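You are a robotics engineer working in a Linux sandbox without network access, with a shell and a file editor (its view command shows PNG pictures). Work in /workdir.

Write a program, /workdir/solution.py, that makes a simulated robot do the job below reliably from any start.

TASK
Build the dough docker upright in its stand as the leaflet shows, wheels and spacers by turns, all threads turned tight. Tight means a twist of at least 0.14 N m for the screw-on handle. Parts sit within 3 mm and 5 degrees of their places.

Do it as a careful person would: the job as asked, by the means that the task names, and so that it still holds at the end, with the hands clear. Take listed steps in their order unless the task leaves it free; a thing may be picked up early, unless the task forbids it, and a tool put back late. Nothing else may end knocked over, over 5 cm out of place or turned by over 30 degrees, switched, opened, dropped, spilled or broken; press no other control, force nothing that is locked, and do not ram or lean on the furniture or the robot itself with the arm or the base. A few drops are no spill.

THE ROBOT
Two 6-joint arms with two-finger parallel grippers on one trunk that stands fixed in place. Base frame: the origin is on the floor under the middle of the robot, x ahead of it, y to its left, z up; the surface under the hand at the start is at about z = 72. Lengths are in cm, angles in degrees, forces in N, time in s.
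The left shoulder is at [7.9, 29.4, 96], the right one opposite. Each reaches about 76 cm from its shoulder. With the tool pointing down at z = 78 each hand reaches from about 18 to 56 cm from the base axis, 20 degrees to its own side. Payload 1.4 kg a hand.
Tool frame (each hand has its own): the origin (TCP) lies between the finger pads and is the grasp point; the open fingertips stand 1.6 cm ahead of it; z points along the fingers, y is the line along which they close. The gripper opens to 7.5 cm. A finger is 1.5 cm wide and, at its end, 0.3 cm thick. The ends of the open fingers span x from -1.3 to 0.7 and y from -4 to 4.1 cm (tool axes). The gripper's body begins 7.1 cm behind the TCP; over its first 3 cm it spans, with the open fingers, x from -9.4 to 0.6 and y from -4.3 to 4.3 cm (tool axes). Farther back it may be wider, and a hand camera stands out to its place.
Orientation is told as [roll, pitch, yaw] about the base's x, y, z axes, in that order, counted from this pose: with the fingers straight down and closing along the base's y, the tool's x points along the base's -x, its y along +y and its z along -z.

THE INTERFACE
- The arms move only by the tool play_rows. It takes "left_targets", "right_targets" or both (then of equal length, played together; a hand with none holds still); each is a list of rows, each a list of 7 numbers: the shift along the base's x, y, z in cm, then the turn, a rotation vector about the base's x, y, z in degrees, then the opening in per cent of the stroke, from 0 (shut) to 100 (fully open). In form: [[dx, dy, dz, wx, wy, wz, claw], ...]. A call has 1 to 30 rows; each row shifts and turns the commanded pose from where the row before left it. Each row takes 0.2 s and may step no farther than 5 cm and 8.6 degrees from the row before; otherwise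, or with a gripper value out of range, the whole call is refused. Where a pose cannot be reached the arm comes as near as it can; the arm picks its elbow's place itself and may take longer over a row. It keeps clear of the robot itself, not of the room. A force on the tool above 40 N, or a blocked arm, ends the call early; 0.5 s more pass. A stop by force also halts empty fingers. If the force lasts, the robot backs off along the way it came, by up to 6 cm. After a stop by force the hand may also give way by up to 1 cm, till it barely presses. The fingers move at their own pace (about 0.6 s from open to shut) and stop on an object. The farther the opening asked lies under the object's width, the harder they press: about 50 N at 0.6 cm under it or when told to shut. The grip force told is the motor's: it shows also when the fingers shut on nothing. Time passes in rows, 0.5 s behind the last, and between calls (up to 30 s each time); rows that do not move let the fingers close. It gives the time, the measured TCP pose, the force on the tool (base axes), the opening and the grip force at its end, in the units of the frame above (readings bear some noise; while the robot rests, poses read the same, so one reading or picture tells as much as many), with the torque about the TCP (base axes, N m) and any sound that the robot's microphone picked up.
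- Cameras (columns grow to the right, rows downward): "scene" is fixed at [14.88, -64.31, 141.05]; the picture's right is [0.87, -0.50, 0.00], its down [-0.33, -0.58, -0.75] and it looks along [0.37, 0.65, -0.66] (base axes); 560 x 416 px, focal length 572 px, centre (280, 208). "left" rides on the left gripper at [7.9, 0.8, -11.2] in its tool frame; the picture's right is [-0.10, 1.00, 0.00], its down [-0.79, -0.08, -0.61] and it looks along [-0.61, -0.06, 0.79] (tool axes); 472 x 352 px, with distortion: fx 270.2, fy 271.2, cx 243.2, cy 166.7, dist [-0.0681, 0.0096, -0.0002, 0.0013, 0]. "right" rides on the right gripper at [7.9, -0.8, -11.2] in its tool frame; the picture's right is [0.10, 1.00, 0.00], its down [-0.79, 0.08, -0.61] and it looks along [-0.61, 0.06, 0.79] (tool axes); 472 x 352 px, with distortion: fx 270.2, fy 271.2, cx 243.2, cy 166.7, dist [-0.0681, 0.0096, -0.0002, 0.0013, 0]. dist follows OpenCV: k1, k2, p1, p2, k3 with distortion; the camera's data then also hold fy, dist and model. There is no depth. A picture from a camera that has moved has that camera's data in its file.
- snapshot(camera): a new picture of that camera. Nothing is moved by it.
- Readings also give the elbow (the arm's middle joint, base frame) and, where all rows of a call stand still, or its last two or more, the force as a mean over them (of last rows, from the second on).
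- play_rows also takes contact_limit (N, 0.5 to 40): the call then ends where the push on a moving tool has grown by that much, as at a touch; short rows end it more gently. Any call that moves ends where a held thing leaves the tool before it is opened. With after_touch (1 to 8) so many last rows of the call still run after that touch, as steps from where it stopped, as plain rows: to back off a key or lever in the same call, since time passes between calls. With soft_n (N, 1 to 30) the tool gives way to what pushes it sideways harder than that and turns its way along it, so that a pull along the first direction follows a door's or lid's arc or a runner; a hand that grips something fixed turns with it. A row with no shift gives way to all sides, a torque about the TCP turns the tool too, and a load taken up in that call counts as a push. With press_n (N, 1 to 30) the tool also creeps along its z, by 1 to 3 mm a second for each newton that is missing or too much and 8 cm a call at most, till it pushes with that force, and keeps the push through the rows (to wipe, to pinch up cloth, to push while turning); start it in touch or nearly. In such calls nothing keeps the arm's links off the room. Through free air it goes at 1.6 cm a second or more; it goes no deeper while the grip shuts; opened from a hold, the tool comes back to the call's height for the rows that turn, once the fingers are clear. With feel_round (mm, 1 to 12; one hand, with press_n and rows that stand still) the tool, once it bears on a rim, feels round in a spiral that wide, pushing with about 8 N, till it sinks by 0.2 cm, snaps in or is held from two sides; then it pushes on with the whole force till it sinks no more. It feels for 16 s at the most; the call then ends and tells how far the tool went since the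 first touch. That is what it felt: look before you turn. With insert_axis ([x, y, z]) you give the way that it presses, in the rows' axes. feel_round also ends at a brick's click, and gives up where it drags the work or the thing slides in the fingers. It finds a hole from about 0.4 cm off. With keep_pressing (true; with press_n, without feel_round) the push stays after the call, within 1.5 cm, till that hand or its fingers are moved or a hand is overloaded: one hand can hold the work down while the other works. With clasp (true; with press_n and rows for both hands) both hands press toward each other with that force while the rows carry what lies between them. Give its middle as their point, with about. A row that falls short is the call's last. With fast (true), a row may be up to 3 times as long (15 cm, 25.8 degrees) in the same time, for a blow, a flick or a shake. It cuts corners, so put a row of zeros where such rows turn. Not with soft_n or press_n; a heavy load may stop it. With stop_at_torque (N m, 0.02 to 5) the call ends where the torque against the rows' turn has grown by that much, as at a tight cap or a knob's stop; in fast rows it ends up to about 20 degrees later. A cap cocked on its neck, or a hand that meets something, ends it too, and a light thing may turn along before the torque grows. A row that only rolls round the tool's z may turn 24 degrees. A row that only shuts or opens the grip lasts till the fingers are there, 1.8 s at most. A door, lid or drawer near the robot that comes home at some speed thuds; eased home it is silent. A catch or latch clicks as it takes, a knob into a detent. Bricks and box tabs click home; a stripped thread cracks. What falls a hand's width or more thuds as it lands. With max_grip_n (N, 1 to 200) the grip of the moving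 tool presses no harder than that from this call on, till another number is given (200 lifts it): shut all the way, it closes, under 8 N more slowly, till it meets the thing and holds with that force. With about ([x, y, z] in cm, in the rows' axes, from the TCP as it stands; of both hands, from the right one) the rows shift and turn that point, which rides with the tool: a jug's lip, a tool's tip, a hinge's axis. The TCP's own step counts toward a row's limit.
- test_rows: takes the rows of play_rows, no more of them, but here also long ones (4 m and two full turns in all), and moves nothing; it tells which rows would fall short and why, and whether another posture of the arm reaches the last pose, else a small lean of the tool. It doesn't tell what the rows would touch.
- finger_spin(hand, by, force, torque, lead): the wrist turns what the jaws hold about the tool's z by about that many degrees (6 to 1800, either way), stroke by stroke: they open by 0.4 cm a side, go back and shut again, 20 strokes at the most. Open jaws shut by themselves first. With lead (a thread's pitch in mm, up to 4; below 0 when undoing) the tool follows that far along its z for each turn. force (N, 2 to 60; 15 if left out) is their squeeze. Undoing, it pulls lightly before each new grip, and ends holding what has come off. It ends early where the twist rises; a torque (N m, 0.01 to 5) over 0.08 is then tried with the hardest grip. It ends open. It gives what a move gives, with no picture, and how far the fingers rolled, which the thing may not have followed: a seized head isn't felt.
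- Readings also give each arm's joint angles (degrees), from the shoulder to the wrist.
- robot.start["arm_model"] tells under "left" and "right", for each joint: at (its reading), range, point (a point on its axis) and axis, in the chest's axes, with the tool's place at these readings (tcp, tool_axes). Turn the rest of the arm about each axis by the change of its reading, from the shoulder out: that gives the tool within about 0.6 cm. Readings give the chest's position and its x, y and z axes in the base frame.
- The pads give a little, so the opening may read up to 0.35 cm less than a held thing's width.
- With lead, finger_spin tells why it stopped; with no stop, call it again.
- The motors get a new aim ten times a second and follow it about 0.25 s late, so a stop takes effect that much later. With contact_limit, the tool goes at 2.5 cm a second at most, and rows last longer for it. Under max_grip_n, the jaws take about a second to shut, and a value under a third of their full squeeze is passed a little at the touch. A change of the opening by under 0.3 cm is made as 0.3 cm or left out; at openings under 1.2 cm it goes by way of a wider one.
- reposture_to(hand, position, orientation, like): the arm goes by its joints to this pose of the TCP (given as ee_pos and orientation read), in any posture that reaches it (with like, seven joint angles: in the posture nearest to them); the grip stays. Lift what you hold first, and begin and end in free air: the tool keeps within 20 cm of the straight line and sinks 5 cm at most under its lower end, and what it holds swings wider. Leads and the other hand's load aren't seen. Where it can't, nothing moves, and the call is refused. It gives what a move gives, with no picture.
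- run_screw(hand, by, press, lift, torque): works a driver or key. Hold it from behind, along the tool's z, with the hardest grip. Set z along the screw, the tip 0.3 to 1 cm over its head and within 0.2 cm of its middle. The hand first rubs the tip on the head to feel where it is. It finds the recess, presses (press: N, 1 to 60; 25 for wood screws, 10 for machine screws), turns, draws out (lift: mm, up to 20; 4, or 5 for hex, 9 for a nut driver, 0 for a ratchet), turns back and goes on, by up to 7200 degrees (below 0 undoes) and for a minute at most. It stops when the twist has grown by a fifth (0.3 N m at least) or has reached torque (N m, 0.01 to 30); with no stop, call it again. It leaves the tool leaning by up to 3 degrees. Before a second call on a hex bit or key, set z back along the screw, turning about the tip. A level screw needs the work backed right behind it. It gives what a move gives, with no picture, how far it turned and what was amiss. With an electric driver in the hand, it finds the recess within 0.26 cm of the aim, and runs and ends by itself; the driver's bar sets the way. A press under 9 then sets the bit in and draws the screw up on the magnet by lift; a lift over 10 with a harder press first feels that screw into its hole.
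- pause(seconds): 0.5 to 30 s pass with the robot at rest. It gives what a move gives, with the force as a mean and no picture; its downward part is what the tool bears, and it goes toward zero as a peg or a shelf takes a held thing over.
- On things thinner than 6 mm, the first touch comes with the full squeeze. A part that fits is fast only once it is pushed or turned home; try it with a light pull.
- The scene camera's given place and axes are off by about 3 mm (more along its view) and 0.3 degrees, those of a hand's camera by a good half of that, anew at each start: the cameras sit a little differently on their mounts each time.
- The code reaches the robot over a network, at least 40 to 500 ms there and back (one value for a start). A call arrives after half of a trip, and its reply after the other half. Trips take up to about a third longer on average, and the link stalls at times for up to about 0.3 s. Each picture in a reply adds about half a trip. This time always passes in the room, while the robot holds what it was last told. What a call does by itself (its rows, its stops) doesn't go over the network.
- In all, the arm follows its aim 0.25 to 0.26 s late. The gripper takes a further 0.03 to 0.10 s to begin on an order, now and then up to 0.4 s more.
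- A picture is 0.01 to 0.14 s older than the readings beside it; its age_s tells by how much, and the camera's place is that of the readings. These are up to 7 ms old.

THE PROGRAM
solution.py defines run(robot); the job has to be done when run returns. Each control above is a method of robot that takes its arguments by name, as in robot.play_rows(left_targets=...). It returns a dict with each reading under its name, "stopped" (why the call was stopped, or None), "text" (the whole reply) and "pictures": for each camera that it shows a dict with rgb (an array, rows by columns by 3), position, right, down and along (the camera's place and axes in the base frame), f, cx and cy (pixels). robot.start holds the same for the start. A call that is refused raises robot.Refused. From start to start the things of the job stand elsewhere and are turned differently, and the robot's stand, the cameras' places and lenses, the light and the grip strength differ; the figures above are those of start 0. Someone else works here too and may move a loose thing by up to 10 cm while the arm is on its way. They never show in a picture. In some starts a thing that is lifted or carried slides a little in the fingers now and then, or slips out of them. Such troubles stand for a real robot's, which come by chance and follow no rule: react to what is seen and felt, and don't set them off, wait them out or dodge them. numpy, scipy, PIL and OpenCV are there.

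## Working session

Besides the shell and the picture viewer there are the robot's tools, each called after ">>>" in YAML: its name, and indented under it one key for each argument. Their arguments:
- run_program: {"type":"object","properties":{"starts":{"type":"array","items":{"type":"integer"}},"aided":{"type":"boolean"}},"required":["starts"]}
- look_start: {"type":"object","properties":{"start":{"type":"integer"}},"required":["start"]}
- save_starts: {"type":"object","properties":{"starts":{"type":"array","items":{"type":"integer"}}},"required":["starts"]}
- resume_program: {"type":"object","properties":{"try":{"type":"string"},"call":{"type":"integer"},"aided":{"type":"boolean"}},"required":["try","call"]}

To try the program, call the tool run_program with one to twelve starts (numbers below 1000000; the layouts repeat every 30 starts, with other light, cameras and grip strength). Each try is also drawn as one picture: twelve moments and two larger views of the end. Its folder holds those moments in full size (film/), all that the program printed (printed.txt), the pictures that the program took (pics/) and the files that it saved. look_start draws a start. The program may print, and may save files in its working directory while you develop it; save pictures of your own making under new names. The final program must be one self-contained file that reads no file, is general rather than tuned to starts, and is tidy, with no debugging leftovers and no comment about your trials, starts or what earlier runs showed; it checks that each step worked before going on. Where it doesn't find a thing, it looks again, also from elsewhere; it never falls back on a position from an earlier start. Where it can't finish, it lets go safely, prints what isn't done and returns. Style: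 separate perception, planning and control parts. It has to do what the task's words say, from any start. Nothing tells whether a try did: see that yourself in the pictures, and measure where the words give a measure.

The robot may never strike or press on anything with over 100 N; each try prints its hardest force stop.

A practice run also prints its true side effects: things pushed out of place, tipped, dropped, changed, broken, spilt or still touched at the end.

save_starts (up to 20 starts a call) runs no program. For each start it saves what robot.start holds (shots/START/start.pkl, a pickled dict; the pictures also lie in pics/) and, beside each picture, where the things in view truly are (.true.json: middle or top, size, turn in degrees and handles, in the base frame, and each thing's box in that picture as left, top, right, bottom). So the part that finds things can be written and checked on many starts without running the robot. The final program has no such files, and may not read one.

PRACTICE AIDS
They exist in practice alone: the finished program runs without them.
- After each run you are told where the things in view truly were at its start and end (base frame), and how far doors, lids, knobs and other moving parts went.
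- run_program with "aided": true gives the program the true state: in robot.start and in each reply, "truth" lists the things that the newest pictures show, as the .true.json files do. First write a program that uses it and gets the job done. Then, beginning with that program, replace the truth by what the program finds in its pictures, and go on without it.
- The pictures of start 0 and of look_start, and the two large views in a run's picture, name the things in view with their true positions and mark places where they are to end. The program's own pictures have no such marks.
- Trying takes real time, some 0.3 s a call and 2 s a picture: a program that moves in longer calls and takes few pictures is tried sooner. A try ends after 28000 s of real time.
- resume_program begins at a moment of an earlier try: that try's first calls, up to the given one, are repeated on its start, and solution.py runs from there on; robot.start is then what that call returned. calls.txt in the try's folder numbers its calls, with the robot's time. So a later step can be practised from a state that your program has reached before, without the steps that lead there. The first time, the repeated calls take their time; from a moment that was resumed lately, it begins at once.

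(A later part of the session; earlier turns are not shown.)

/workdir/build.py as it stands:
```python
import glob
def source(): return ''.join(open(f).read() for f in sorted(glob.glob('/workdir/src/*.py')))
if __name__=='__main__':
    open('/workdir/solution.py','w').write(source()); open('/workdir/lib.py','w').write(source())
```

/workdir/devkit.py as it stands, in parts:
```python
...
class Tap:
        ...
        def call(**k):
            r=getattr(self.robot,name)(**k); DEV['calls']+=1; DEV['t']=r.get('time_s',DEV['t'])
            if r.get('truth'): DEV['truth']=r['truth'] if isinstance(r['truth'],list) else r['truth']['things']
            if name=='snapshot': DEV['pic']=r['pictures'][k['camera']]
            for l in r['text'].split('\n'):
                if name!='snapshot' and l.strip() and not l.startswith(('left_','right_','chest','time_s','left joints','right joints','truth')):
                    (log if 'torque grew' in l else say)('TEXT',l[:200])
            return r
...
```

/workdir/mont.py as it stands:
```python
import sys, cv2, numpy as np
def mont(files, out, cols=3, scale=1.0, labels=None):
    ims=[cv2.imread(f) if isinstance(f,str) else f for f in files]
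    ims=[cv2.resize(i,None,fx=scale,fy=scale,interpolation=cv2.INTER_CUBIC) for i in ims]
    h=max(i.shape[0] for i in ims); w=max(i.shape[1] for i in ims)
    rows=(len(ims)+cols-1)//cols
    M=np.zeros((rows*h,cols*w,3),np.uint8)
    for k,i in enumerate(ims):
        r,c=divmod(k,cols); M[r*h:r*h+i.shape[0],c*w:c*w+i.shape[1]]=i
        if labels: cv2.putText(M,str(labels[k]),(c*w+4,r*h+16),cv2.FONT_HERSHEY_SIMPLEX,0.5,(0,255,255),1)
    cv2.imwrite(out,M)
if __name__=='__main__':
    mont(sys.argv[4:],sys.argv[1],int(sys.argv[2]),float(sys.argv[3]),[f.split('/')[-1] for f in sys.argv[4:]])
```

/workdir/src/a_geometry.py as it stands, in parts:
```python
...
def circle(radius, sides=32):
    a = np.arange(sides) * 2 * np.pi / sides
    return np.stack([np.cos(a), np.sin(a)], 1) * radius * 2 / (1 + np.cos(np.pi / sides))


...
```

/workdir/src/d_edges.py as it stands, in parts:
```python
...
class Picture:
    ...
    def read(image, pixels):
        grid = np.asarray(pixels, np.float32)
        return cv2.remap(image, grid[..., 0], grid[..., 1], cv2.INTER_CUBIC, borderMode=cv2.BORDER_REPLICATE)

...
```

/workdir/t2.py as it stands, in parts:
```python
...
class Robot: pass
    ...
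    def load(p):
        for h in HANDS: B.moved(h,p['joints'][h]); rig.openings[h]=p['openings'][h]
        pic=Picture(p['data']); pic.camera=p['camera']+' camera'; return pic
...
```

```bash
cd /workdir && awk '$1>=47 && $1<=82' runs/021_start6/log.txt | grep "go trim" | cut -c1-120; echo; for s in 1 3 14; do grep -c "go trim" runs/021_start$s/log.txt; grep "OFF engage" runs/021_start$s/log.txt | awk '{printf "%s:%s ", $1, $0; print ""}' | cut -c1-80 | head -0; done; for s in 6 1 14 3; do echo == $s; awk '/STEP wheel 0/{exit} /OFF align/{a=$0} /OFF engage/&&a{print substr(a,1,70), "->", substr($0,24,45); a=""}' runs/021_start$s/log.txt | head -14; done
cat > ov.py <<'EOF'
"""ov.py run call... : overlays of the pictures taken at these calls -> v/a.png"""
exec(open('dbg.py').read())
import sys,glob
def load_run(run): return pickle.load(open(glob.glob(f'runs/{run}*/pics.pkl')[0],'rb'))
def rgb_of(run,p):
    d=glob.glob(f'runs/{run}*/pics')[0]; return cv2.imread(f"{d}/{p['n']:03d}_{p['camera']}.png")
if __name__=='__main__':
    run=sys.argv[1]; start,P=load_run(run); P={p['n']:p for p in P}; ims=[]; args=sys.argv[2:]; crop='c' in args; raw='r' in args
    for n in [int(a) for a in args if a.isdigit()]:
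        p=P[n]; sc=4 if crop else 1.35; im=cv2.resize(rgb_of(run,p),None,fx=sc,fy=sc,interpolation=cv2.INTER_CUBIC)
        for name,px,ok in [] if raw else p['marks']:
            for u in np.float32(px): cv2.circle(im,tuple(np.round(((u+.5)*sc-.5)*16).astype(int)),10 if crop else 5,(0,255,0) if ok else (0,0,255),-1,cv2.LINE_AA,4)
        if crop:
            c=np.float32(p['marks'][-1][1]).mean(0) if 'f' not in args else np.float32(p['marks'][0][1]).mean(0); im=cv2.getRectSubPix(im,(640,480),tuple(float(v) for v in c*sc))
        ims.append(im)
    mont(ims,'v/a.png',2,1,[a for a in args if a.isdigit()])
EOF
ls runs/021_start6/pics | sed -n '20,30p'
```

```text
  48  100.0   go trim right [ 31.74 -10.77  95.54] miss [-0.03 -0.13 -0.17] F [0.9 1.2 0.3] Tz -0.06 w 0.89
  49  101.0   go trim right [ 31.79 -10.71  95.57] miss [ 0.01 -0.   -0.08] F [4.5 2.9 0.1] Tz 0.03 w 0.89
  50  102.0   go trim right [ 31.64 -10.8   95.66] miss [-0.09 -0.1   0.01] F [ 1.5  1.3 -1.6] Tz -0.04 w 0.89
  51  103.1   go trim right [ 31.73 -10.76  95.68] miss [-0.   -0.03  0.01] F [-1.6  0.4 -2.7] Tz -0.02 w 0.89
  53  104.8   go trim right [ 31.7  -10.66  95.59] miss [-0.05 -0.01  0.  ] F [ 0.6  0.2 -1.7] Tz 0.06 w 0.89
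  54  105.8   go trim right [ 31.71 -10.69  95.6 ] miss [-0.04 -0.07  0.  ] F [ 1.3  0.9 -2.1] Tz -0.02 w 0.89
  55  106.9   go trim right [ 31.71 -10.69  95.59] miss [-0.04 -0.05 -0.02] F [ 0.7 -0.5 -2.7] Tz -0.01 w 0.89
  56  107.9   go trim right [ 31.87 -10.5   95.62] miss [0.13 0.13 0.03] F [ 0.9  1.2 -1.6] Tz -0.02 w 0.89
  57  109.0   go trim right [ 31.72 -10.54  95.63] miss [-0.03  0.13  0.02] F [ 1.5  0.8 -0.4] Tz 0.02 w 0.89
  58  110.0   go trim right [ 31.78 -10.62  95.64] miss [ 0.05 -0.    0.01] F [ 1.5  1.9 -1.4] Tz 0.03 w 0.89
  59  111.0   go trim right [ 31.71 -10.66  95.65] miss [-0.03 -0.01  0.02] F [ 2.   2.2 -0.5] Tz 0.0 w 0.89
  60  112.0   go trim right [ 31.6  -10.81  95.59] miss [-0.12 -0.13  0.02] F [-3.1 -1.7 -2.3] Tz -0.04 w 0.89
  62  113.7   go trim right [ 31.8  -10.63  95.62] miss [0.06 0.04 0.01] F [-2.6 -2.  -1.8] Tz -0.03 w 0.89
  63  114.7   go trim right [ 31.67 -10.71  95.6 ] miss [-0.07 -0.08 -0.02] F [-0.4  0.  -1. ] Tz 0.03 w 0.89
  64  115.8   go trim right [ 31.69 -10.63  95.59] miss [-0.05  0.02 -0.02] F [-1.3 -1.8 -1.1] Tz -0.01 w 0.89
  65  116.8   go trim right [ 31.71 -10.65  95.57] miss [-0.02 -0.02 -0.02] F [-0.8 -1.1 -1.2] Tz -0.04 w 0.89
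  66  117.8   go trim right [ 31.71 -10.65  95.57] miss [-0.03 -0.02 -0.  ] F [-1.1 -1.  -0.9] Tz -0.01 w 0.89
  67  118.8   go trim right [ 31.85 -10.56  95.59] miss [0.11 0.07 0.01] F [-0.2  1.  -1. ] Tz 0.06 w 0.89
  68  119.9   go trim right [ 31.68 -10.7   95.56] miss [-0.04 -0.07 -0.02] F [-0.3 -0.4 -1.7] Tz -0.01 w 0.89
  69  120.9   go trim right [ 31.78 -10.61  95.55] miss [ 0.05  0.06 -0.01] F [ 1.7  2.  -0.5] Tz -0.03 w 0.89
  71  122.5   go trim right [ 31.78 -10.59  95.55] miss [0.04 0.06 0.01] F [0.8 2.2 0.1] Tz -0.03 w 0.89
  72  123.7   go trim right [ 31.67 -10.64  95.54] miss [-0.07  0.01  0.  ] F [2.7 0.8 0.2] Tz 0.05 w 0.89
  73  124.7   go trim right [ 31.7  -10.65  95.52] miss [-0.01 -0.04 -0.03] F [-1.6 -2.6 -2.1] Tz -0.04 w 0.89
  74  125.7   go trim right [ 31.78 -10.69  95.52] miss [ 0.05 -0.07 -0.  ] F [1.8 2.  0.5] Tz 0.0 w 0.89
  75  126.8   go trim right [ 31.8  -10.55  95.54] miss [0.05 0.1  0.02] F [-0.5  0.7 -0.7] Tz -0.04 w 0.89
  76  127.8   go trim right [ 31.77 -10.64  95.53] miss [0.02 0.02 0.  ] F [-0.5  0.7  0.3] Tz -0.03 w 0.89
  77  128.9   go trim right [ 31.61 -10.64  95.53] miss [-0.13  0.01 -0.  ] F [1.  1.6 0.2] Tz 0.05 w 0.89
  78  130.0   go trim right [ 31.78 -10.58  95.52] miss [ 0.05  0.05 -0.02] F [-0.1  0.2 -1.3] Tz 0.0 w 0.89
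  80  131.7   go trim right [ 31.73 -10.6   95.5 ] miss [ 0.    0.01 -0.01] F [ 1.1  0.7 -0.4] Tz 0.04 w 0.89
  81  132.7   go trim right [ 31.73 -10.61  95.49] miss [-0.02  0.02 -0.01] F [ 0.9  0.3 -0.8] Tz 0.01 w 0.89

307
285
349
== 6
  82  132.7  OFF align [ 0.09 -0.2   0.3 ] tilt 0.9 yaw 2.8 [0.05 0.05 ->  [ 0.12 -0.09 -0.1 ] tilt 1.4 yaw 2.8 [0.07 0
  99  149.2  OFF align [ 0.09 -0.28  0.46] tilt 0.6 yaw -0.8 [0.08 0.0 ->  [ 0.17 -0.16 -0.02] tilt 0.6 yaw -0.9 [0.08 
 108  156.9  OFF align [ 0.12 -0.27  0.5 ] tilt 0.5 yaw -0.7 [0.06 0.0 ->  [ 0.15 -0.17 -0.04] tilt 0.3 yaw -0.8 [0.07 
 123  171.7  OFF align [ 0.06 -0.25  0.38] tilt 0.5 yaw -0.1 [0.07 0.0 ->  [ 0.17 -0.2  -0.04] tilt 0.3 yaw -0.1 [0.07 
 141  199.4  OFF align [ 0.03 -0.17  0.36] tilt 0.5 yaw -0.2 [0.04 0.0 ->  [-0.01 -0.01 -0.11] tilt 0.2 yaw -0.1 [0.06 
 153  211.2  OFF align [ 0.06 -0.28  0.51] tilt 0.5 yaw 0.1 [0.04 0.06 ->  [-0.01  0.01 -0.13] tilt 0.6 yaw 0.2 [0.06 0
 176  234.5  OFF align [ 0.01 -0.16  0.36] tilt 0.4 yaw -0.9 [0.04 0.0 ->  [-0.   -0.   -0.08] tilt 0.7 yaw -1.0 [0.06 
 208  266.2  OFF align [ 0.03 -0.26  0.45] tilt 0.4 yaw 0.0 [0.05 0.09 ->  [-0.04 -0.02 -0.08] tilt 0.5 yaw -0.0 [0.06 
 230  298.4  OFF align [-0.04 -0.28  0.44] tilt 0.7 yaw 0.3 [0.04 0.06 ->  [-0.   -0.02 -0.09] tilt 0.8 yaw 0.4 [0.06 0
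 241  309.3  OFF align [ 0.01 -0.25  0.55] tilt 0.4 yaw -0.0 [0.04 0.0 ->  [ 0.01 -0.01 -0.06] tilt 1.0 yaw -0.1 [0.06 
 251  318.7  OFF align [ 0.03 -0.23  0.43] tilt 0.3 yaw -0.1 [0.04 0.0 ->  [ 0.09 -0.07 -0.08] tilt 0.6 yaw -0.3 [0.05 
 273  341.9  OFF align [ 0.07 -0.26  0.44] tilt 0.8 yaw 0.1 [0.05 0.07 ->  [ 0.09 -0.08 -0.09] tilt 0.2 yaw 0.1 [0.06 0
 299  377.5  OFF align [ 0.1  -0.19  0.34] tilt 0.6 yaw -0.1 [0.04 0.0 ->  [ 0.06 -0.09 -0.07] tilt 0.7 yaw -0.0 [0.06 
 310  387.7  OFF align [ 0.   -0.26  0.48] tilt 0.3 yaw -0.1 [0.04 0.0 ->  [ 0.04 -0.04 -0.06] tilt 0.6 yaw -0.1 [0.06 
== 1
  78  126.6  OFF align [ 0.38 -0.04  0.08] tilt 1.2 yaw -4.1 [0.05 0.0 ->  [ 0.3   0.14 -0.06] tilt 1.0 yaw -4.1 [0.06 
 112  156.1  OFF align [0.2  0.08 0.06] tilt 0.5 yaw -1.9 [0.05 0.07 0 ->  [ 0.29 -0.15 -0.06] tilt 0.3 yaw -2.0 [0.06 
 145  185.4  OFF align [ 0.12 -0.18  0.45] tilt 0.5 yaw -0.1 [0.05 0.0 ->  [ 0.23 -0.1  -0.05] tilt 0.4 yaw -0.1 [0.06 
 186  222.4  OFF align [ 0.13 -0.05  0.33] tilt 0.2 yaw -0.3 [0.05 0.0 ->  [-0.01  0.21 -0.05] tilt 0.6 yaw -0.5 [0.06 
 205  253.0  OFF align [ 0.08 -0.09  0.23] tilt 0.1 yaw -0.4 [0.05 0.0 ->  [ 0.08  0.16 -0.06] tilt 0.4 yaw -0.6 [0.07 
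 227  271.6  OFF align [ 0.14 -0.16  0.44] tilt 0.2 yaw 0.1 [0.05 0.06 ->  [ 0.24 -0.35  0.11] tilt 0.3 yaw -0.0 [0.06 
 258  299.0  OFF align [ 0.07 -0.06  0.37] tilt 0.3 yaw -0.4 [0.06 0.0 ->  [-0.07  0.08 -0.18] tilt 0.9 yaw -0.5 [0.07 
 266  304.9  OFF align [ 0.1  -0.09  0.49] tilt 0.1 yaw 0.1 [0.05 0.05 ->  [ 0.01  0.05 -0.18] tilt 0.5 yaw -0.0 [0.07 
 291  342.6  OFF align [ 0.14 -0.13  0.41] tilt 0.4 yaw 0.2 [0.06 0.07 ->  [-0.01  0.05 -0.11] tilt 0.2 yaw 0.1 [0.07 0
 301  350.1  OFF align [ 0.03 -0.14  0.39] tilt 0.1 yaw -0.1 [0.04 0.0 ->  [-0.04  0.05 -0.18] tilt 0.7 yaw -0.1 [0.07 
 324  370.7  OFF align [ 0.04 -0.12  0.27] tilt 0.1 yaw 0.7 [0.05 0.07 ->  [ 0.02  0.08 -0.17] tilt 0.6 yaw 0.7 [0.07 0
 347  391.2  OFF align [ 0.04 -0.17  0.47] tilt 0.2 yaw -0.9 [0.06 0.0 ->  [ 0.02  0.06 -0.28] tilt 1.0 yaw -0.9 [0.07 
== 14
  81  157.0  OFF align [-0.1   0.24  0.14] tilt 1.1 yaw -0.6 [0.07 0.0 ->  [0.17 0.26 0.06] tilt 1.1 yaw -0.5 [0.08 0.0
 108  187.8  OFF align [0.24 0.11 0.43] tilt 0.5 yaw 2.5 [0.1  0.06 0. ->  [0.07 0.12 0.04] tilt 0.4 yaw 2.8 [0.09 0.05
 134  218.0  OFF align [0.12 0.07 0.51] tilt 0.5 yaw -0.4 [0.1  0.07 0 ->  [-0.09  0.04  0.05] tilt 0.4 yaw -0.3 [0.09 
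 160  248.5  OFF align [0.14 0.08 0.43] tilt 0.6 yaw 0.2 [0.09 0.07 0. ->  [0.   0.1  0.05] tilt 0.4 yaw 0.5 [0.09 0.06
 206  313.0  OFF align [0.14 0.09 0.37] tilt 0.8 yaw -1.2 [0.08 0.06 0 ->  [-0.17  0.23 -0.6 ] tilt 0.7 yaw -1.0 [0.1  
== 3
  85  131.1  OFF align [0.02 0.13 0.07] tilt 0.0 yaw 0.8 [0.06 0.06 0. ->  [-0.09  0.14 -0.18] tilt 0.5 yaw 0.7 [0.08 0
  96  139.6  OFF align [0.18 0.1  0.45] tilt 0.4 yaw -0.1 [0.06 0.07 0 ->  [-0.06  0.15 -0.17] tilt 0.6 yaw -0.1 [0.08 
 118  158.2  OFF align [0.12 0.15 0.06] tilt 0.2 yaw 0.2 [0.05 0.05 0. ->  [-0.12  0.1  -0.39] tilt 1.1 yaw 0.3 [0.08 0
029_left.png
031_left.json
031_left.png
036_right.json
036_right.png
038_right.json
038_right.png
044_right.json
044_right.png
048_right.json
048_right.png
```

```bash
cd /workdir && for s in 1 14 3; do echo == $s; awk '/STEP wheel 0/{on=1} on&&/STEP/{k=$4 $5; n=0} on&&/go trim/{n++} on&&/OFF align/{a=$0} on&&/OFF engage/&&a{split(a,x,/[][]/); split($0,y,/[][]/); print k, $1, "trims",n, "[" x[2] "] -> [" y[2] "]" substr(y[3],1,10), y[4]; a=""}' runs/021_start$s/log.txt | tr -s ' '; done
```

```text
== 1
wheel0 385 trims 6 [-0. 0.01 0.35] -> [-0.09 -0.08 -0.7 ] tilt 0.7 0.07 0.07 0.07
spacer1 436 trims 19 [-0.04 -0.03 0.19] -> [-0.11 0.02 -0.95] tilt 2.4 0.07 0.07 0.08
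wheel2 493 trims 21 [-0.05 -0.03 0.34] -> [-0.24 -0.18 -0.73] tilt 1.2 0.06 0.07 0.05
spacer3 536 trims 6 [-0.01 0.03 0.45] -> [-0.14 0.08 -0.7 ] tilt 2.7 0.06 0.07 0.06
wheel4 569 trims 1 [-0.03 -0.05 0.28] -> [-0.19 -0.13 -0.95] tilt 1.7 0.06 0.06 0.05
spacer5 607 trims 6 [ 0.01 -0.01 0.31] -> [ 0.12 -0.08 -0.47] tilt 0.5 0.06 0.07 0.05
wheel6 651 trims 12 [-0.04 -0.07 0.2 ] -> [-0.2 -0.16 -0.91] tilt 1.4 0.06 0.06 0.05
spacer7 692 trims 9 [ 0.03 -0. 0.58] -> [ 0.01 0.14 -0.57] tilt 1.2 0.06 0.06 0.05
wheel8 739 trims 11 [-0.04 -0.08 0.25] -> [-0.05 -0.12 -0.73] tilt 0.8 0.06 0.06 0.04
handle9 847 trims 25 [-0.09 0.1 0.26] -> [-0.14 0. -0.29] tilt 1.3 0.07 0.06 0.05
== 14
wheel0 270 trims 26 [ 0.05 -0.03 0.01] -> [-0.03 -0.01 -0.58] tilt 1.4 0.07 0.07 0.07
spacer1 317 trims 15 [-0.04 -0.03 0.41] -> [-0.12 -0.13 -0.78] tilt 2.1 0.07 0.07 0.07
wheel2 391 trims 36 [0.01 0.15 0.39] -> [ 0.21 -0.02 0.5 ] tilt 2.5 0.08 0.1 0.1 
wheel2 435 trims 63 [ 0.24 -0.16 0.2 ] -> [ 0.41 -0.35 0.06] tilt 0.9 0.07 0.07 0.05
wheel2 460 trims 73 [ 0.08 -0.04 0.25] -> [ 0.31 -0.25 -0.67] tilt 0.4 0.07 0.06 0.05
spacer3 499 trims 7 [-0.04 0.03 0.42] -> [-0.12 -0.05 -0.72] tilt 2.4 0.06 0.06 0.05
wheel4 561 trims 24 [ 0.09 -0.02 0.35] -> [-0.01 -0.04 -1.28] tilt 3.5 0.06 0.06 0.05
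spacer5 612 trims 13 [ 0.01 -0.03 0.27] -> [-0.06 -0.1 -0.79] tilt 1.4 0.06 0.06 0.05
wheel6 694 trims 42 [-0.26 -0.25 0.11] -> [-0.13 -0.22 -0.74] tilt 2.2 0.06 0.06 0.05
spacer7 780 trims 16 [-0.04 0. 0.3 ] -> [-0.06 -0.09 -0.84] tilt 1.4 0.1 0.09 0.07
wheel8 843 trims 8 [0.01 0. 0.32] -> [0.02 0.03 0.34] tilt 2.1 0.06 0.07 0.05
wheel8 858 trims 12 [-0.01 0.02 0.39] -> [ 0.04 -0.02 -0.57] tilt 1.0 0.06 0.06 0.04
handle9 897 trims 7 [ 0. -0.01 0.46] -> [ 0.09 0.13 -0.35] tilt 0.4 0.1 0.06 0.05
== 3
wheel0 165 trims 13 [0.03 0.01 0.2 ] -> [ 0.09 -0.03 -0.9 ] tilt 1.1 0.07 0.07 0.09
spacer1 201 trims 4 [-0.01 -0.05 0.21] -> [ 0.07 0.01 -1.13] tilt 2.6 0.06 0.06 0.06
wheel2 248 trims 15 [-0.01 -0.03 0.14] -> [-0.05 0.12 -0.86] tilt 1.4 0.06 0.06 0.04
spacer3 294 trims 14 [-0.02 -0.04 0.34] -> [ 0.14 0.11 -0.62] tilt 1.5 0.06 0.07 0.05
wheel4 336 trims 10 [-0. 0.04 0.3 ] -> [-0.15 0.11 -0.48] tilt 1.5 0.06 0.06 0.04
spacer5 380 trims 12 [0.05 0.07 0.39] -> [-0.01 0.04 -0.58] tilt 1.5 0.07 0.06 0.05
wheel6 429 trims 17 [0.01 0.01 0.38] -> [-0.09 0.1 -0.84] tilt 2.3 0.06 0.06 0.04
spacer7 490 trims 21 [-0.13 0.32 0.45] -> [-0.13 0.44 0.1 ] tilt 0.9 0.14 0.1 0.09
spacer7 532 trims 46 [0.35 0.24 0.44] -> [0.41 0.28 0.17] tilt 1.2 0.07 0.07 0.08
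spacer7 577 trims 74 [-0.01 0.13 0.33] -> [0.13 0.42 0.13] tilt 4.0 0.13 0.1 0.08
spacer7 620 trims 100 [0.14 0.24 0.33] -> [0.09 0.61 0.26] tilt 1.1 0.12 0.09 0.09
spacer7 668 trims 113 [0.02 0.04 0.33] -> [ 0.06 0.06 -0.76] tilt 1.9 0.06 0.06 0.05
wheel8 710 trims 10 [0.06 0. 0.26] -> [-0.01 0.02 -0.85] tilt 1.3 0.06 0.06 0.04
handle9 773 trims 26 [0.24 0.03 0.15] -> [ 0.12 0.04 -0.46] tilt 0.6 0.07 0.06 0.05
```

```bash
cd /workdir && wc -l src/*.py devkit.py && cat src/a_geometry.py src/b_kinematics.py
```

```text
   210 src/a_geometry.py
    90 src/b_kinematics.py
   254 src/d_edges.py
   134 src/e_models.py
   131 src/f_belief.py
    99 src/g_eyes.py
   190 src/g_finder.py
   269 src/h_planning.py
   150 src/i_control.py
    51 src/j_mover.py
    82 src/k_scout.py
   110 src/l_hands.py
   171 src/m_fitting.py
   162 src/n_job.py
    92 devkit.py
  2195 total
import collections
import copy
import functools
import itertools

import cv2
import numpy as np
from scipy import ndimage
from scipy.spatial import ConvexHull
from scipy.spatial.transform import Rotation

# ======================================================================================
# Geometry. Lengths are in cm, angles in degrees, poses are 4 x 4 matrices.
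# ======================================================================================

UP = np.array([0.0, 0.0, 1.0])
FINGERS_DOWN = np.diag([-1.0, 1.0, -1.0])


def unit(v):
    v = np.asarray(v, float)
    return v / (np.linalg.norm(v, axis=-1, keepdims=True) + 1e-12)


def rotation(vector):
    return cv2.Rodrigues(np.radians(np.asarray(vector, float)))[0]


def rotation_vector(matrix):
    return Rotation.from_matrix(matrix[:3, :3]).as_rotvec(degrees=True)


def pose(position=(0, 0, 0), axes=None):
    result = np.eye(4)
    result[:3, 3] = position
    if axes is not None:
        result[:3, :3] = axes
    return result


def turn(x=0.0, y=0.0, z=0.0):
    return pose(axes=rotation([x, y, z]))


def shift(x=0.0, y=0.0, z=0.0):
    return pose([x, y, z])


def nudge(six):
    """A shift (first three numbers) and a turn (last three) as one pose."""
    return pose(six[:3], rotation(six[3:6]))


def nudge_of(p):
    return np.append(p[:3, 3], rotation_vector(p))


def step_between(a, b):
    """The shift and turn, in base axes, from one pose to another."""
    return np.append(b[:3, 3] - a[:3, 3], rotation_vector(b[:3, :3] @ a[:3, :3].T))


def inverse(p):
    return pose(-p[:3, :3].T @ p[:3, 3], p[:3, :3].T)


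def carry(p, points):
    return np.asarray(points, float) @ p[:3, :3].T + p[:3, 3]


def skew(v):
    return np.array([[0, -v[2], v[1]], [v[2], 0, -v[0]], [-v[1], v[0], 0]])


def adjoint(p):
    """The matrix that restates a small nudge in p's own axes in the axes that p is given in."""
    axes = p[:3, :3]
    return np.block([[axes, np.radians(skew(p[:3, 3]) @ axes)], [np.zeros((3, 3)), axes]])


def square_up(matrix):
    u, _, v = np.linalg.svd(np.asarray(matrix, float))
    return u @ v


def angle_between(a, b):
    return np.degrees(np.arccos(np.clip(unit(a) @ unit(b), -1, 1)))


def swing(a, b):
    """The shortest rotation that takes direction a to direction b."""
    return rotation(unit(np.cross(a, b)) * angle_between(a, b))


def spins(axis, angles):
    """Rotations about one axis by an array of angles."""
    k, a = skew(axis), np.radians(angles)[..., None, None]
    return np.eye(3) + np.sin(a) * k + (1 - np.cos(a)) * (k @ k)


def angle_about(axis, a, b):
    """The turn about axis that takes the directions a toward the directions b."""
    return np.degrees(np.arctan2(np.cross(a, b) @ axis, (a * b).sum(-1) - (a @ axis) * (b @ axis)))


def heading(v):
    return np.degrees(np.arctan2(v[1], v[0]))


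def wrap(angle, period=360.0):
    return (angle + period / 2) % period - period / 2


class Solid:
    """A convex body, given by its corners. One without a material hides things, but shows no edges."""

    def __init__(self, corners, material='plain', creases=True):
        self.corners = np.asarray(corners, float)
        self.material, self.creases = material, creases
        self.hull = ConvexHull(self.corners)
        self.planes = np.unique(self.hull.equations.round(5), axis=0)
        self.middle = self.corners.mean(0)
        self.radius = np.linalg.norm(self.corners - self.middle, axis=1).max()

    def moved(self, p):
        return Solid(carry(p, self.corners), self.material, self.creases)

    def edges(self):
        """Each edge with the normals of its two faces."""
        hull = self.hull
        for i, neighbours in enumerate(hull.neighbors):
            for k, j in enumerate(neighbours):
                if i < j and hull.equations[i, :3] @ hull.equations[j, :3] < 0.99999:
                    a, b = self.corners[np.delete(hull.simplices[i], k)]
                    yield a, b, hull.equations[i, :3], hull.equations[j, :3]

    def hides(self, points, eye, margin=0.0):
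        """Which points have this body, grown by margin, between them and the eye."""
        start = points @ self.planes[:, :3].T + self.planes[:, 3] - margin
        rate = (self.planes[:, :3] @ eye + self.planes[:, 3] - margin) - start
        rate = np.where(np.abs(rate) < 1e-9, 1e-9, rate)
        crossing = -start / rate
        enter = np.where(rate < 0, crossing, 0).max(axis=1)
        leave = np.where(rate > 0, crossing, 1).min(axis=1)
        return enter < leave

    def skin(self, spacing):
        """Points spread over the surface, about spacing apart."""
        points = []
        for triangle in self.corners[self.hull.simplices]:
            n = int(np.ceil(2 * np.ptp(triangle, axis=0).max() / spacing))
            points += [np.array([i, j, n - i - j]) @ triangle / n for i in range(n + 1) for j in range(n + 1 - i)]
        points = np.vstack([self.corners, points])
        first = np.unique(np.round(points / spacing), axis=0, return_index=True)[1]
        return points[np.union1d(first, np.arange(len(self.corners)))]


class Block:
    """An obstacle: a box of given half sizes, grown by a radius round its z (a cylinder if they are 0)."""

    def __init__(self, place, half, radius=0.0):
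        self.place, self.half, self.radius = place, np.asarray(half, float), radius

    def moved(self, p):
        return Block(p @ self.place, self.half, self.radius)

    def distance(self, points):
        """The distance of points from the block; below 0 inside."""
        x, y, z = np.moveaxis(np.abs((points - self.place[:3, 3]) @ self.place[:3, :3]) - self.half, -1, 0)
        side = np.hypot(np.maximum(x, 0), np.maximum(y, 0)) + np.minimum(np.maximum(x, y), 0) - self.radius
        return np.hypot(np.maximum(side, 0), np.maximum(z, 0)) + np.minimum(np.maximum(side, z), 0)


def box(length, width, bottom, top):
    return Block(shift(z=(bottom + top) / 2), [length / 2, width / 2, (top - bottom) / 2])


def drum(radius, bottom, top):
    return Block(shift(z=(bottom + top) / 2), [0, 0, (top - bottom) / 2], radius)


def rod(a, b, radius):
    return Block(pose((a + b) / 2, swing(UP, b - a)), [0, 0, (np.linalg.norm(b - a) + radius) / 2], radius)


def circle(radius, sides=32):
    a = np.arange(sides) * 2 * np.pi / sides
    return np.stack([np.cos(a), np.sin(a)], 1) * radius * 2 / (1 + np.cos(np.pi / sides))


def rectangle(length, width, corner=0.0):
    signs = np.array([[1, 1], [-1, 1], [-1, -1], [1, -1]])
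    if not corner:
        return signs * [length / 2, width / 2]
    a = np.radians(np.arange(4)[:, None] * 90 + np.arange(5) * 22.5)
    centres = signs * [length / 2 - corner, width / 2 - corner]
    return (centres[:, None] + corner * np.stack([np.cos(a), np.sin(a)], 2)).reshape(-1, 2)


def lift(outline, z):
    return np.column_stack([outline, np.full(len(outline), z)])


def stack(layers, material='plain', creases=True):
    """The convex body spanned by outlines at given heights."""
    return Solid(np.vstack([lift(outline, z) for outline, z in layers]), material, creases)


def prism(outline, bottom, top, material='plain', creases=True):
    return stack([(outline, bottom), (outline, top)], material, creases)


# ======================================================================================
# The robot's build: joints and gripper.
# ======================================================================================

HANDS = ('left', 'right')
JOINTS = [0, 1, 3, 4, 5, 6]
STROKE = 7.5


def other(hand):
    return HANDS[hand == 'left']


def side_of(hand):
    return 1 if hand == 'left' else -1


class Kinematics:
    """One arm: a turn about the vertical, three parallel pitch joints, a wrist yaw and a roll."""

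    def __init__(self, model, chest):
        self.at, self.range = (np.array(model[key], float)[JOINTS] for key in ('at', 'range'))
        self.points = np.array(model['point'], float)[JOINTS] + chest
        self.axes = unit(np.array(model['axis'], float)[JOINTS])
        self.tool = pose(np.add(model['tcp'], chest), square_up(np.transpose(model['tool_axes'])))
        self.wrist = self.points[4] + self.axes[4] * (self.axes[4] @ (self.points[5] - self.points[4]))

    def links(self, joints):
        """How each of the six links is moved from the model's posture, for arrays of joint angles."""
        turns = np.asarray(joints, float) - self.at
        moves, total = [], np.eye(4)
        for k in range(6):
            step = np.zeros(turns.shape[:-1] + (4, 4))
            step[..., :3, :3] = spins(self.axes[k], turns[..., k])
            step[..., :3, 3] = self.points[k] - step[..., :3, :3] @ self.points[k]
            step[..., 3, 3] = 1
            total = total @ step
            moves.append(total)
        return moves

    def forward(self, joints):
        return self.links(joints)[5] @ self.tool

    def screws(self, joints):
        """The nudge of the tool, in base axes about the base's origin, for one degree of each joint."""
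        links = self.links(joints)
        axes = np.array([link[:3, :3] @ axis for link, axis in zip(links, self.axes)])
        points = np.array([carry(link, point) for link, point in zip(links, self.points)])
        return np.vstack([np.radians(np.cross(points, axes)).T, axes.T])

    def skeleton(self, joints):
        """The places of shoulder, elbow, wrist pitch joint, wrist centre and wrist yaw motor."""
        links = self.links(joints)
        marks = zip((1, 2, 3, 3, 3), (*self.points[1:4], self.wrist, self.points[4]))
        return np.stack([links[k][..., :3, :3] @ point + links[k][..., :3, 3] for k, point in marks], axis=-2)

    def solve(self, tools):
        """The joint angles for tool poses; NaN where the arm is too short or too long."""
        moves = np.asarray(tools) @ inverse(self.tool)
        upright, pitch, _, _, yaw, roll = self.axes
        base, shoulder, elbow, hinge = self.points[:4]

        def turned(rotations, vectors):
            return (rotations @ vectors[..., None])[..., 0]

        wrist = moves[..., :3, :3] @ self.wrist + moves[..., :3, 3] - base
        outward = np.cross(pitch, UP)
        first = wrap(angle_about(upright, outward, wrist) + self.at[0]) - self.at[0]
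        undo = spins(upright, -first)
        rest = undo @ moves[..., :3, :3]
        pointing = rest @ roll
        sense = np.sign(np.cross(yaw, pitch) @ roll)
        fifth = sense * (np.degrees(np.arccos(np.clip(pointing @ pitch, -1, 1))) - angle_between(roll, pitch))
        total = angle_about(pitch, spins(yaw, fifth) @ roll, pointing)
        rolled = np.swapaxes(spins(pitch, total) @ spins(yaw, fifth), -1, -2) @ rest
        sixth = angle_about(roll, yaw, rolled @ yaw)
        target = turned(undo, wrist) + base - spins(pitch, total) @ (self.wrist - hinge) - shoulder
        upper, fore = elbow - shoulder, hinge - elbow
        cosine = ((target ** 2).sum(-1) - upper @ upper - fore @ fore) / (2 * np.sqrt(upper @ upper * (fore @ fore)))
        bend = np.degrees(np.arccos(np.where(np.abs(cosine) <= 1, cosine, np.nan)))
        third = bend - angle_about(pitch, upper, fore)
        second = angle_about(pitch, upper + spins(pitch, third) @ fore, target)
        return wrap(self.at + np.stack([first, second, third, total - second - third, fifth, sixth], axis=-1))

    def slack(self, joints):
        """How many degrees lie between each posture and the nearest joint limit; -99 if there is none."""
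        room = np.minimum(joints - self.range[:, 0], self.range[:, 1] - joints) - [0, 0, 12, 0, 8, 0]
        return np.nan_to_num(room.min(-1), nan=-99.0)
```

```bash
cd /workdir && cat src/i_control.py src/j_mover.py
```

```text
# ======================================================================================
# Control, part 1: moving the arms to true poses, in spite of their friction.
# ======================================================================================

class Setback(Exception):
    """A step did not work out. It may be tried again."""


class Dropped(Setback):
    """A thing has left the fingers."""


def tool_reading(reading, hand):
    axes = Rotation.from_euler('xyz', reading[hand + '_orientation'], degrees=True).as_matrix() @ FINGERS_DOWN
    return pose(reading[hand + '_ee_pos'], axes)


class Rig:
    """The robot's calls. It keeps the commanded poses and tells the belief of each reading."""

    BAND = np.array([0.3, 0.95, 0.48, 0.42, 0.47, 0.34])

    def __init__(self, robot):
        self.robot, self.reading = robot, dict(robot.start)
        self.kinematics = {hand: Kinematics(robot.start['arm_model'][hand], robot.start['chest position']) for hand in HANDS}
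        self.aim = {hand: tool_reading(robot.start, hand) for hand in HANDS}
        self.belief = Belief(self.kinematics, {hand: self.kinematics[hand].solve(self.aim[hand]) for hand in HANDS})
        self.openings = {hand: robot.start[hand + '_width'] for hand in HANDS}
        self.claw = {hand: 100.0 for hand in HANDS}
        self.sag = {hand: np.zeros(6) for hand in HANDS}
        self.bands = {hand: self.BAND.copy() for hand in HANDS}
        self.mounts, self.grips, self.stopped = {}, {}, ''

    def take_in(self, reply, moved=None, travel=0.0):
        self.reading = reply
        for hand in HANDS:
            self.openings[hand] = reply[hand + '_width']
            self.note_pose(hand, tool_reading(reply, hand), travel if hand == moved else 0.0)

    def note_pose(self, hand, tool, travel=0.0):
        joints = self.kinematics[hand].solve(tool)
        if np.isnan(joints).any():
            joints = np.array(self.reading[hand + '_joint angles'])[JOINTS]
        self.belief.moved(hand, joints, travel)

    def picture(self, camera):
        picture = Picture(self.robot.snapshot(camera=camera)['pictures'][camera])
        if camera in HANDS:
            self.note_pose(camera, picture.pose @ inverse(self.mounts[camera]))
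        return picture

    def check_grips(self):
        for hand, width in self.grips.items():
            if self.openings[hand] < width / 2:
                del self.grips[hand]
                raise Dropped(f'a part slipped out of the {hand} hand')

    def play(self, hand, aims, pace=4.5, travel=0.0, **options):
        """Command these tool poses, as the motors read them. Tells whether all were played."""
        stations = [self.aim[hand]]
        for aim in aims:
            start, step = stations[-1], step_between(stations[-1], aim)
            count = max(1, int(np.ceil(max(np.linalg.norm(step[:3]) / pace, np.linalg.norm(step[3:]) / 8.3))))
            stations += [pose(start[:3, 3] + step[:3] * k / count, rotation(step[3:] * k / count) @ start[:3, :3])
                         for k in range(1, count + 1)]
        for first in range(0, len(stations) - 1, 30):
            part = stations[first:first + 31]
            rows = [[*map(float, step_between(a, b)), self.claw[hand]] for a, b in zip(part, part[1:])]
            reply = self.robot.play_rows(**{hand + '_targets': rows}, **options)
            self.take_in(reply, hand, travel)
            self.aim[hand] = part[-1]
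            self.stopped = reply['stopped'] or ('out of reach' if 'as far as the arm can' in reply['text'] else '')
            if self.stopped:
                self.aim[hand] = tool_reading(reply, hand)
                if hand in self.grips:
                    self.take_in(self.robot.play_rows(**{hand + '_targets': [[0.0] * 7] * 4}))
            self.check_grips()
            if self.stopped:
                return False
        return True

    def lag(self, hand):
        return np.nan_to_num(self.kinematics[hand].solve(self.aim[hand]) - self.belief.joints[hand])

    def band(self, hand, joints):
        """By how much each joint trails its command as it slides. The shoulder's grows with its load."""
        out = self.kinematics[hand].forward(joints)[:2, 3] - self.kinematics[hand].points[0][:2]
        return self.bands[hand] * [1, np.linalg.norm(out) / 50, 1, 1, 1, 1]

    def follow(self, hand, postures, free=True, **options):
        """Go through true postures. Each joint's command leads by what its friction takes."""
        goals = np.reshape(postures, (-1, 6)) - self.belief.joint_error(hand)
        if not len(goals):
            return False
        sag, lead, run, commands = self.sag[hand], self.lag(hand), np.zeros(6), []
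        steps = np.diff([self.belief.joints[hand], *goals], axis=0)
        for goal, step in zip(goals, steps):
            run = np.where(run * step >= 0, run + step, step)
            side, band = np.sign(run), self.band(hand, goal)
            starting = sag + side * np.maximum(side * (lead - sag), 0.85 * band)
            lead = np.where(np.abs(run) > 0.5, sag + side * band, np.where(np.abs(run) > 0.05, starting, lead))
            commands.append(goal + lead)
        done = self.play(hand, self.kinematics[hand].forward(np.array(commands)), travel=np.abs(steps).sum(0), **options)
        if done and free:
            miss = np.clip(goals[-1] - self.belief.joints[hand], -1, 1) * (np.abs(run) > 0.5)
            self.sag[hand] = sag + 0.4 * miss
            self.bands[hand] = np.clip(self.bands[hand] + 0.1 * miss * side, 0.15, 1.5)
        return done

    def point_slopes(self, hand, point):
        """How a point in base axes that rides on the tool moves for one degree of each joint."""
        return (adjoint(shift(*-point)) @ self.kinematics[hand].screws(self.belief.true_joints(hand)))[:3]

    def trim(self, hand, point, target, tolerance, height=0.15, tries=8):
        """Bring a point of the tool to a target with three joints, the finest that can move it every way."""
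        for attempt in range(tries + 1):
            here = carry(self.belief.place(hand), point)
            miss = target - here
            if np.linalg.norm(miss[:2]) < tolerance and abs(miss[2]) < height or attempt == tries:
                return attempt < tries
            slopes, step = self.point_slopes(hand, here), np.zeros(6)
            joints = max(([1, 3, 4], [1, 2, 4], [0, 1, 4], [0, 1, 2]), key=lambda three: min(np.linalg.norm(slopes[:, three], -2), 0.13))
            step[joints] = np.linalg.solve(slopes[:, joints], miss)
            reach = np.abs(step) * np.linalg.norm(slopes, axis=0)
            step[reach < 0.6 * np.where(np.arange(6) == 1, height, tolerance)] = 0
            self.follow(hand, self.belief.true_joints(hand) + step)

    def lower(self, hand, point, depth, **options):
        """Lower a point of the tool by the shoulder alone, while friction holds the other joints."""
        step = np.zeros(6)
        step[1] = -depth / self.point_slopes(hand, carry(self.belief.place(hand), point))[2, 1]
        return self.follow(hand, between(self.belief.true_joints(hand), self.belief.true_joints(hand) + step, 0.4), free=False, **options)

    def preset_fingers(self, hand, opening):
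        """Have the fingers go to this opening with the hand's next move."""
        self.grips.pop(hand, None)
        self.claw[hand] = float(np.clip(100 * opening / STROKE, 0, 100))

    def set_fingers(self, hand, opening):
        self.preset_fingers(hand, opening)
        self.play(hand, [self.aim[hand]])

    def grip(self, hand, width):
        """Shut the fingers. Tells whether they hold something of this width; from then on the grip is watched."""
        self.set_fingers(hand, 0)
        if abs(self.openings[hand] + 0.08 - width) < 0.25 + 0.08 * width:
            self.grips[hand] = width
        return hand in self.grips


# ======================================================================================
# Control, part 2: planned moves.
# ======================================================================================

class Mover:
    """Moves the arms along the planner's paths."""

    def __init__(self, rig, planner):
        self.rig, self.planner, self.belief = rig, planner, rig.belief

    def visit(self, hand, postures):
        """Go to the first of these postures to which there is a free path."""
        for goal in itertools.islice(postures, 5):
            path = self.planner.path(hand, goal) if np.isfinite(goal).all() else None
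            if path is not None:
                return self.rig.follow(hand, path)
        return False

    def go(self, hand, tool):
        """Go to a pose of the tool. An idle arm that is in the way makes room first."""
        goal, idle = self.rig.kinematics[hand].solve(tool), other(hand)
        if np.isnan(goal).any():
            return False
        below = self.rig.kinematics[hand].solve(shift(z=-APPROACH) @ tool)
        near = self.planner.clearance(hand, np.array([goal, np.where(np.isnan(below), goal, below)]), self.planner.arm_blocks(idle))
        if near.min() > 2.5 and self.visit(hand, [goal]):
            return True
        if not self.planner.held_by(idle):
            self.park(idle, wide=True)
        return self.visit(hand, [goal])

    def straight(self, hand, tool, **options):
        return self.rig.follow(hand, self.planner.line(hand, tool), **options)

    def rise(self, hand, height):
        return self.straight(hand, shift(z=height) @ self.belief.place(hand))

    def draw_back(self, hand, opening):
        """Open the fingers and take them back, along their length, from what was between them."""
        self.rig.set_fingers(hand, min(opening, STROKE))
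        return self.straight(hand, self.belief.place(hand) @ shift(z=-7))

    def park(self, hand, wide=False):
        """Take a hand up and to its own side, out of the other one's way."""
        x, y, z = grid(*([20, 23], [46, 50]) if wide else ([24, 27, 30], [33, 38, 43]), [101, 103, 98])
        tools = poses(np.column_stack([x, side_of(hand) * y, z]), tool_axes(0 * x + side_of(hand) * (50 if wide else 5), 0 * x + 5))
        if np.linalg.norm(tools[:, :3, 3] - self.belief.spot(hand), axis=1).min() < 1:
            return True
        return self.visit(hand, self.planner.free_postures(hand, tools, np.abs(y - (50 if wide else 35)) / 10 + np.abs(z - 101) / 4))
```

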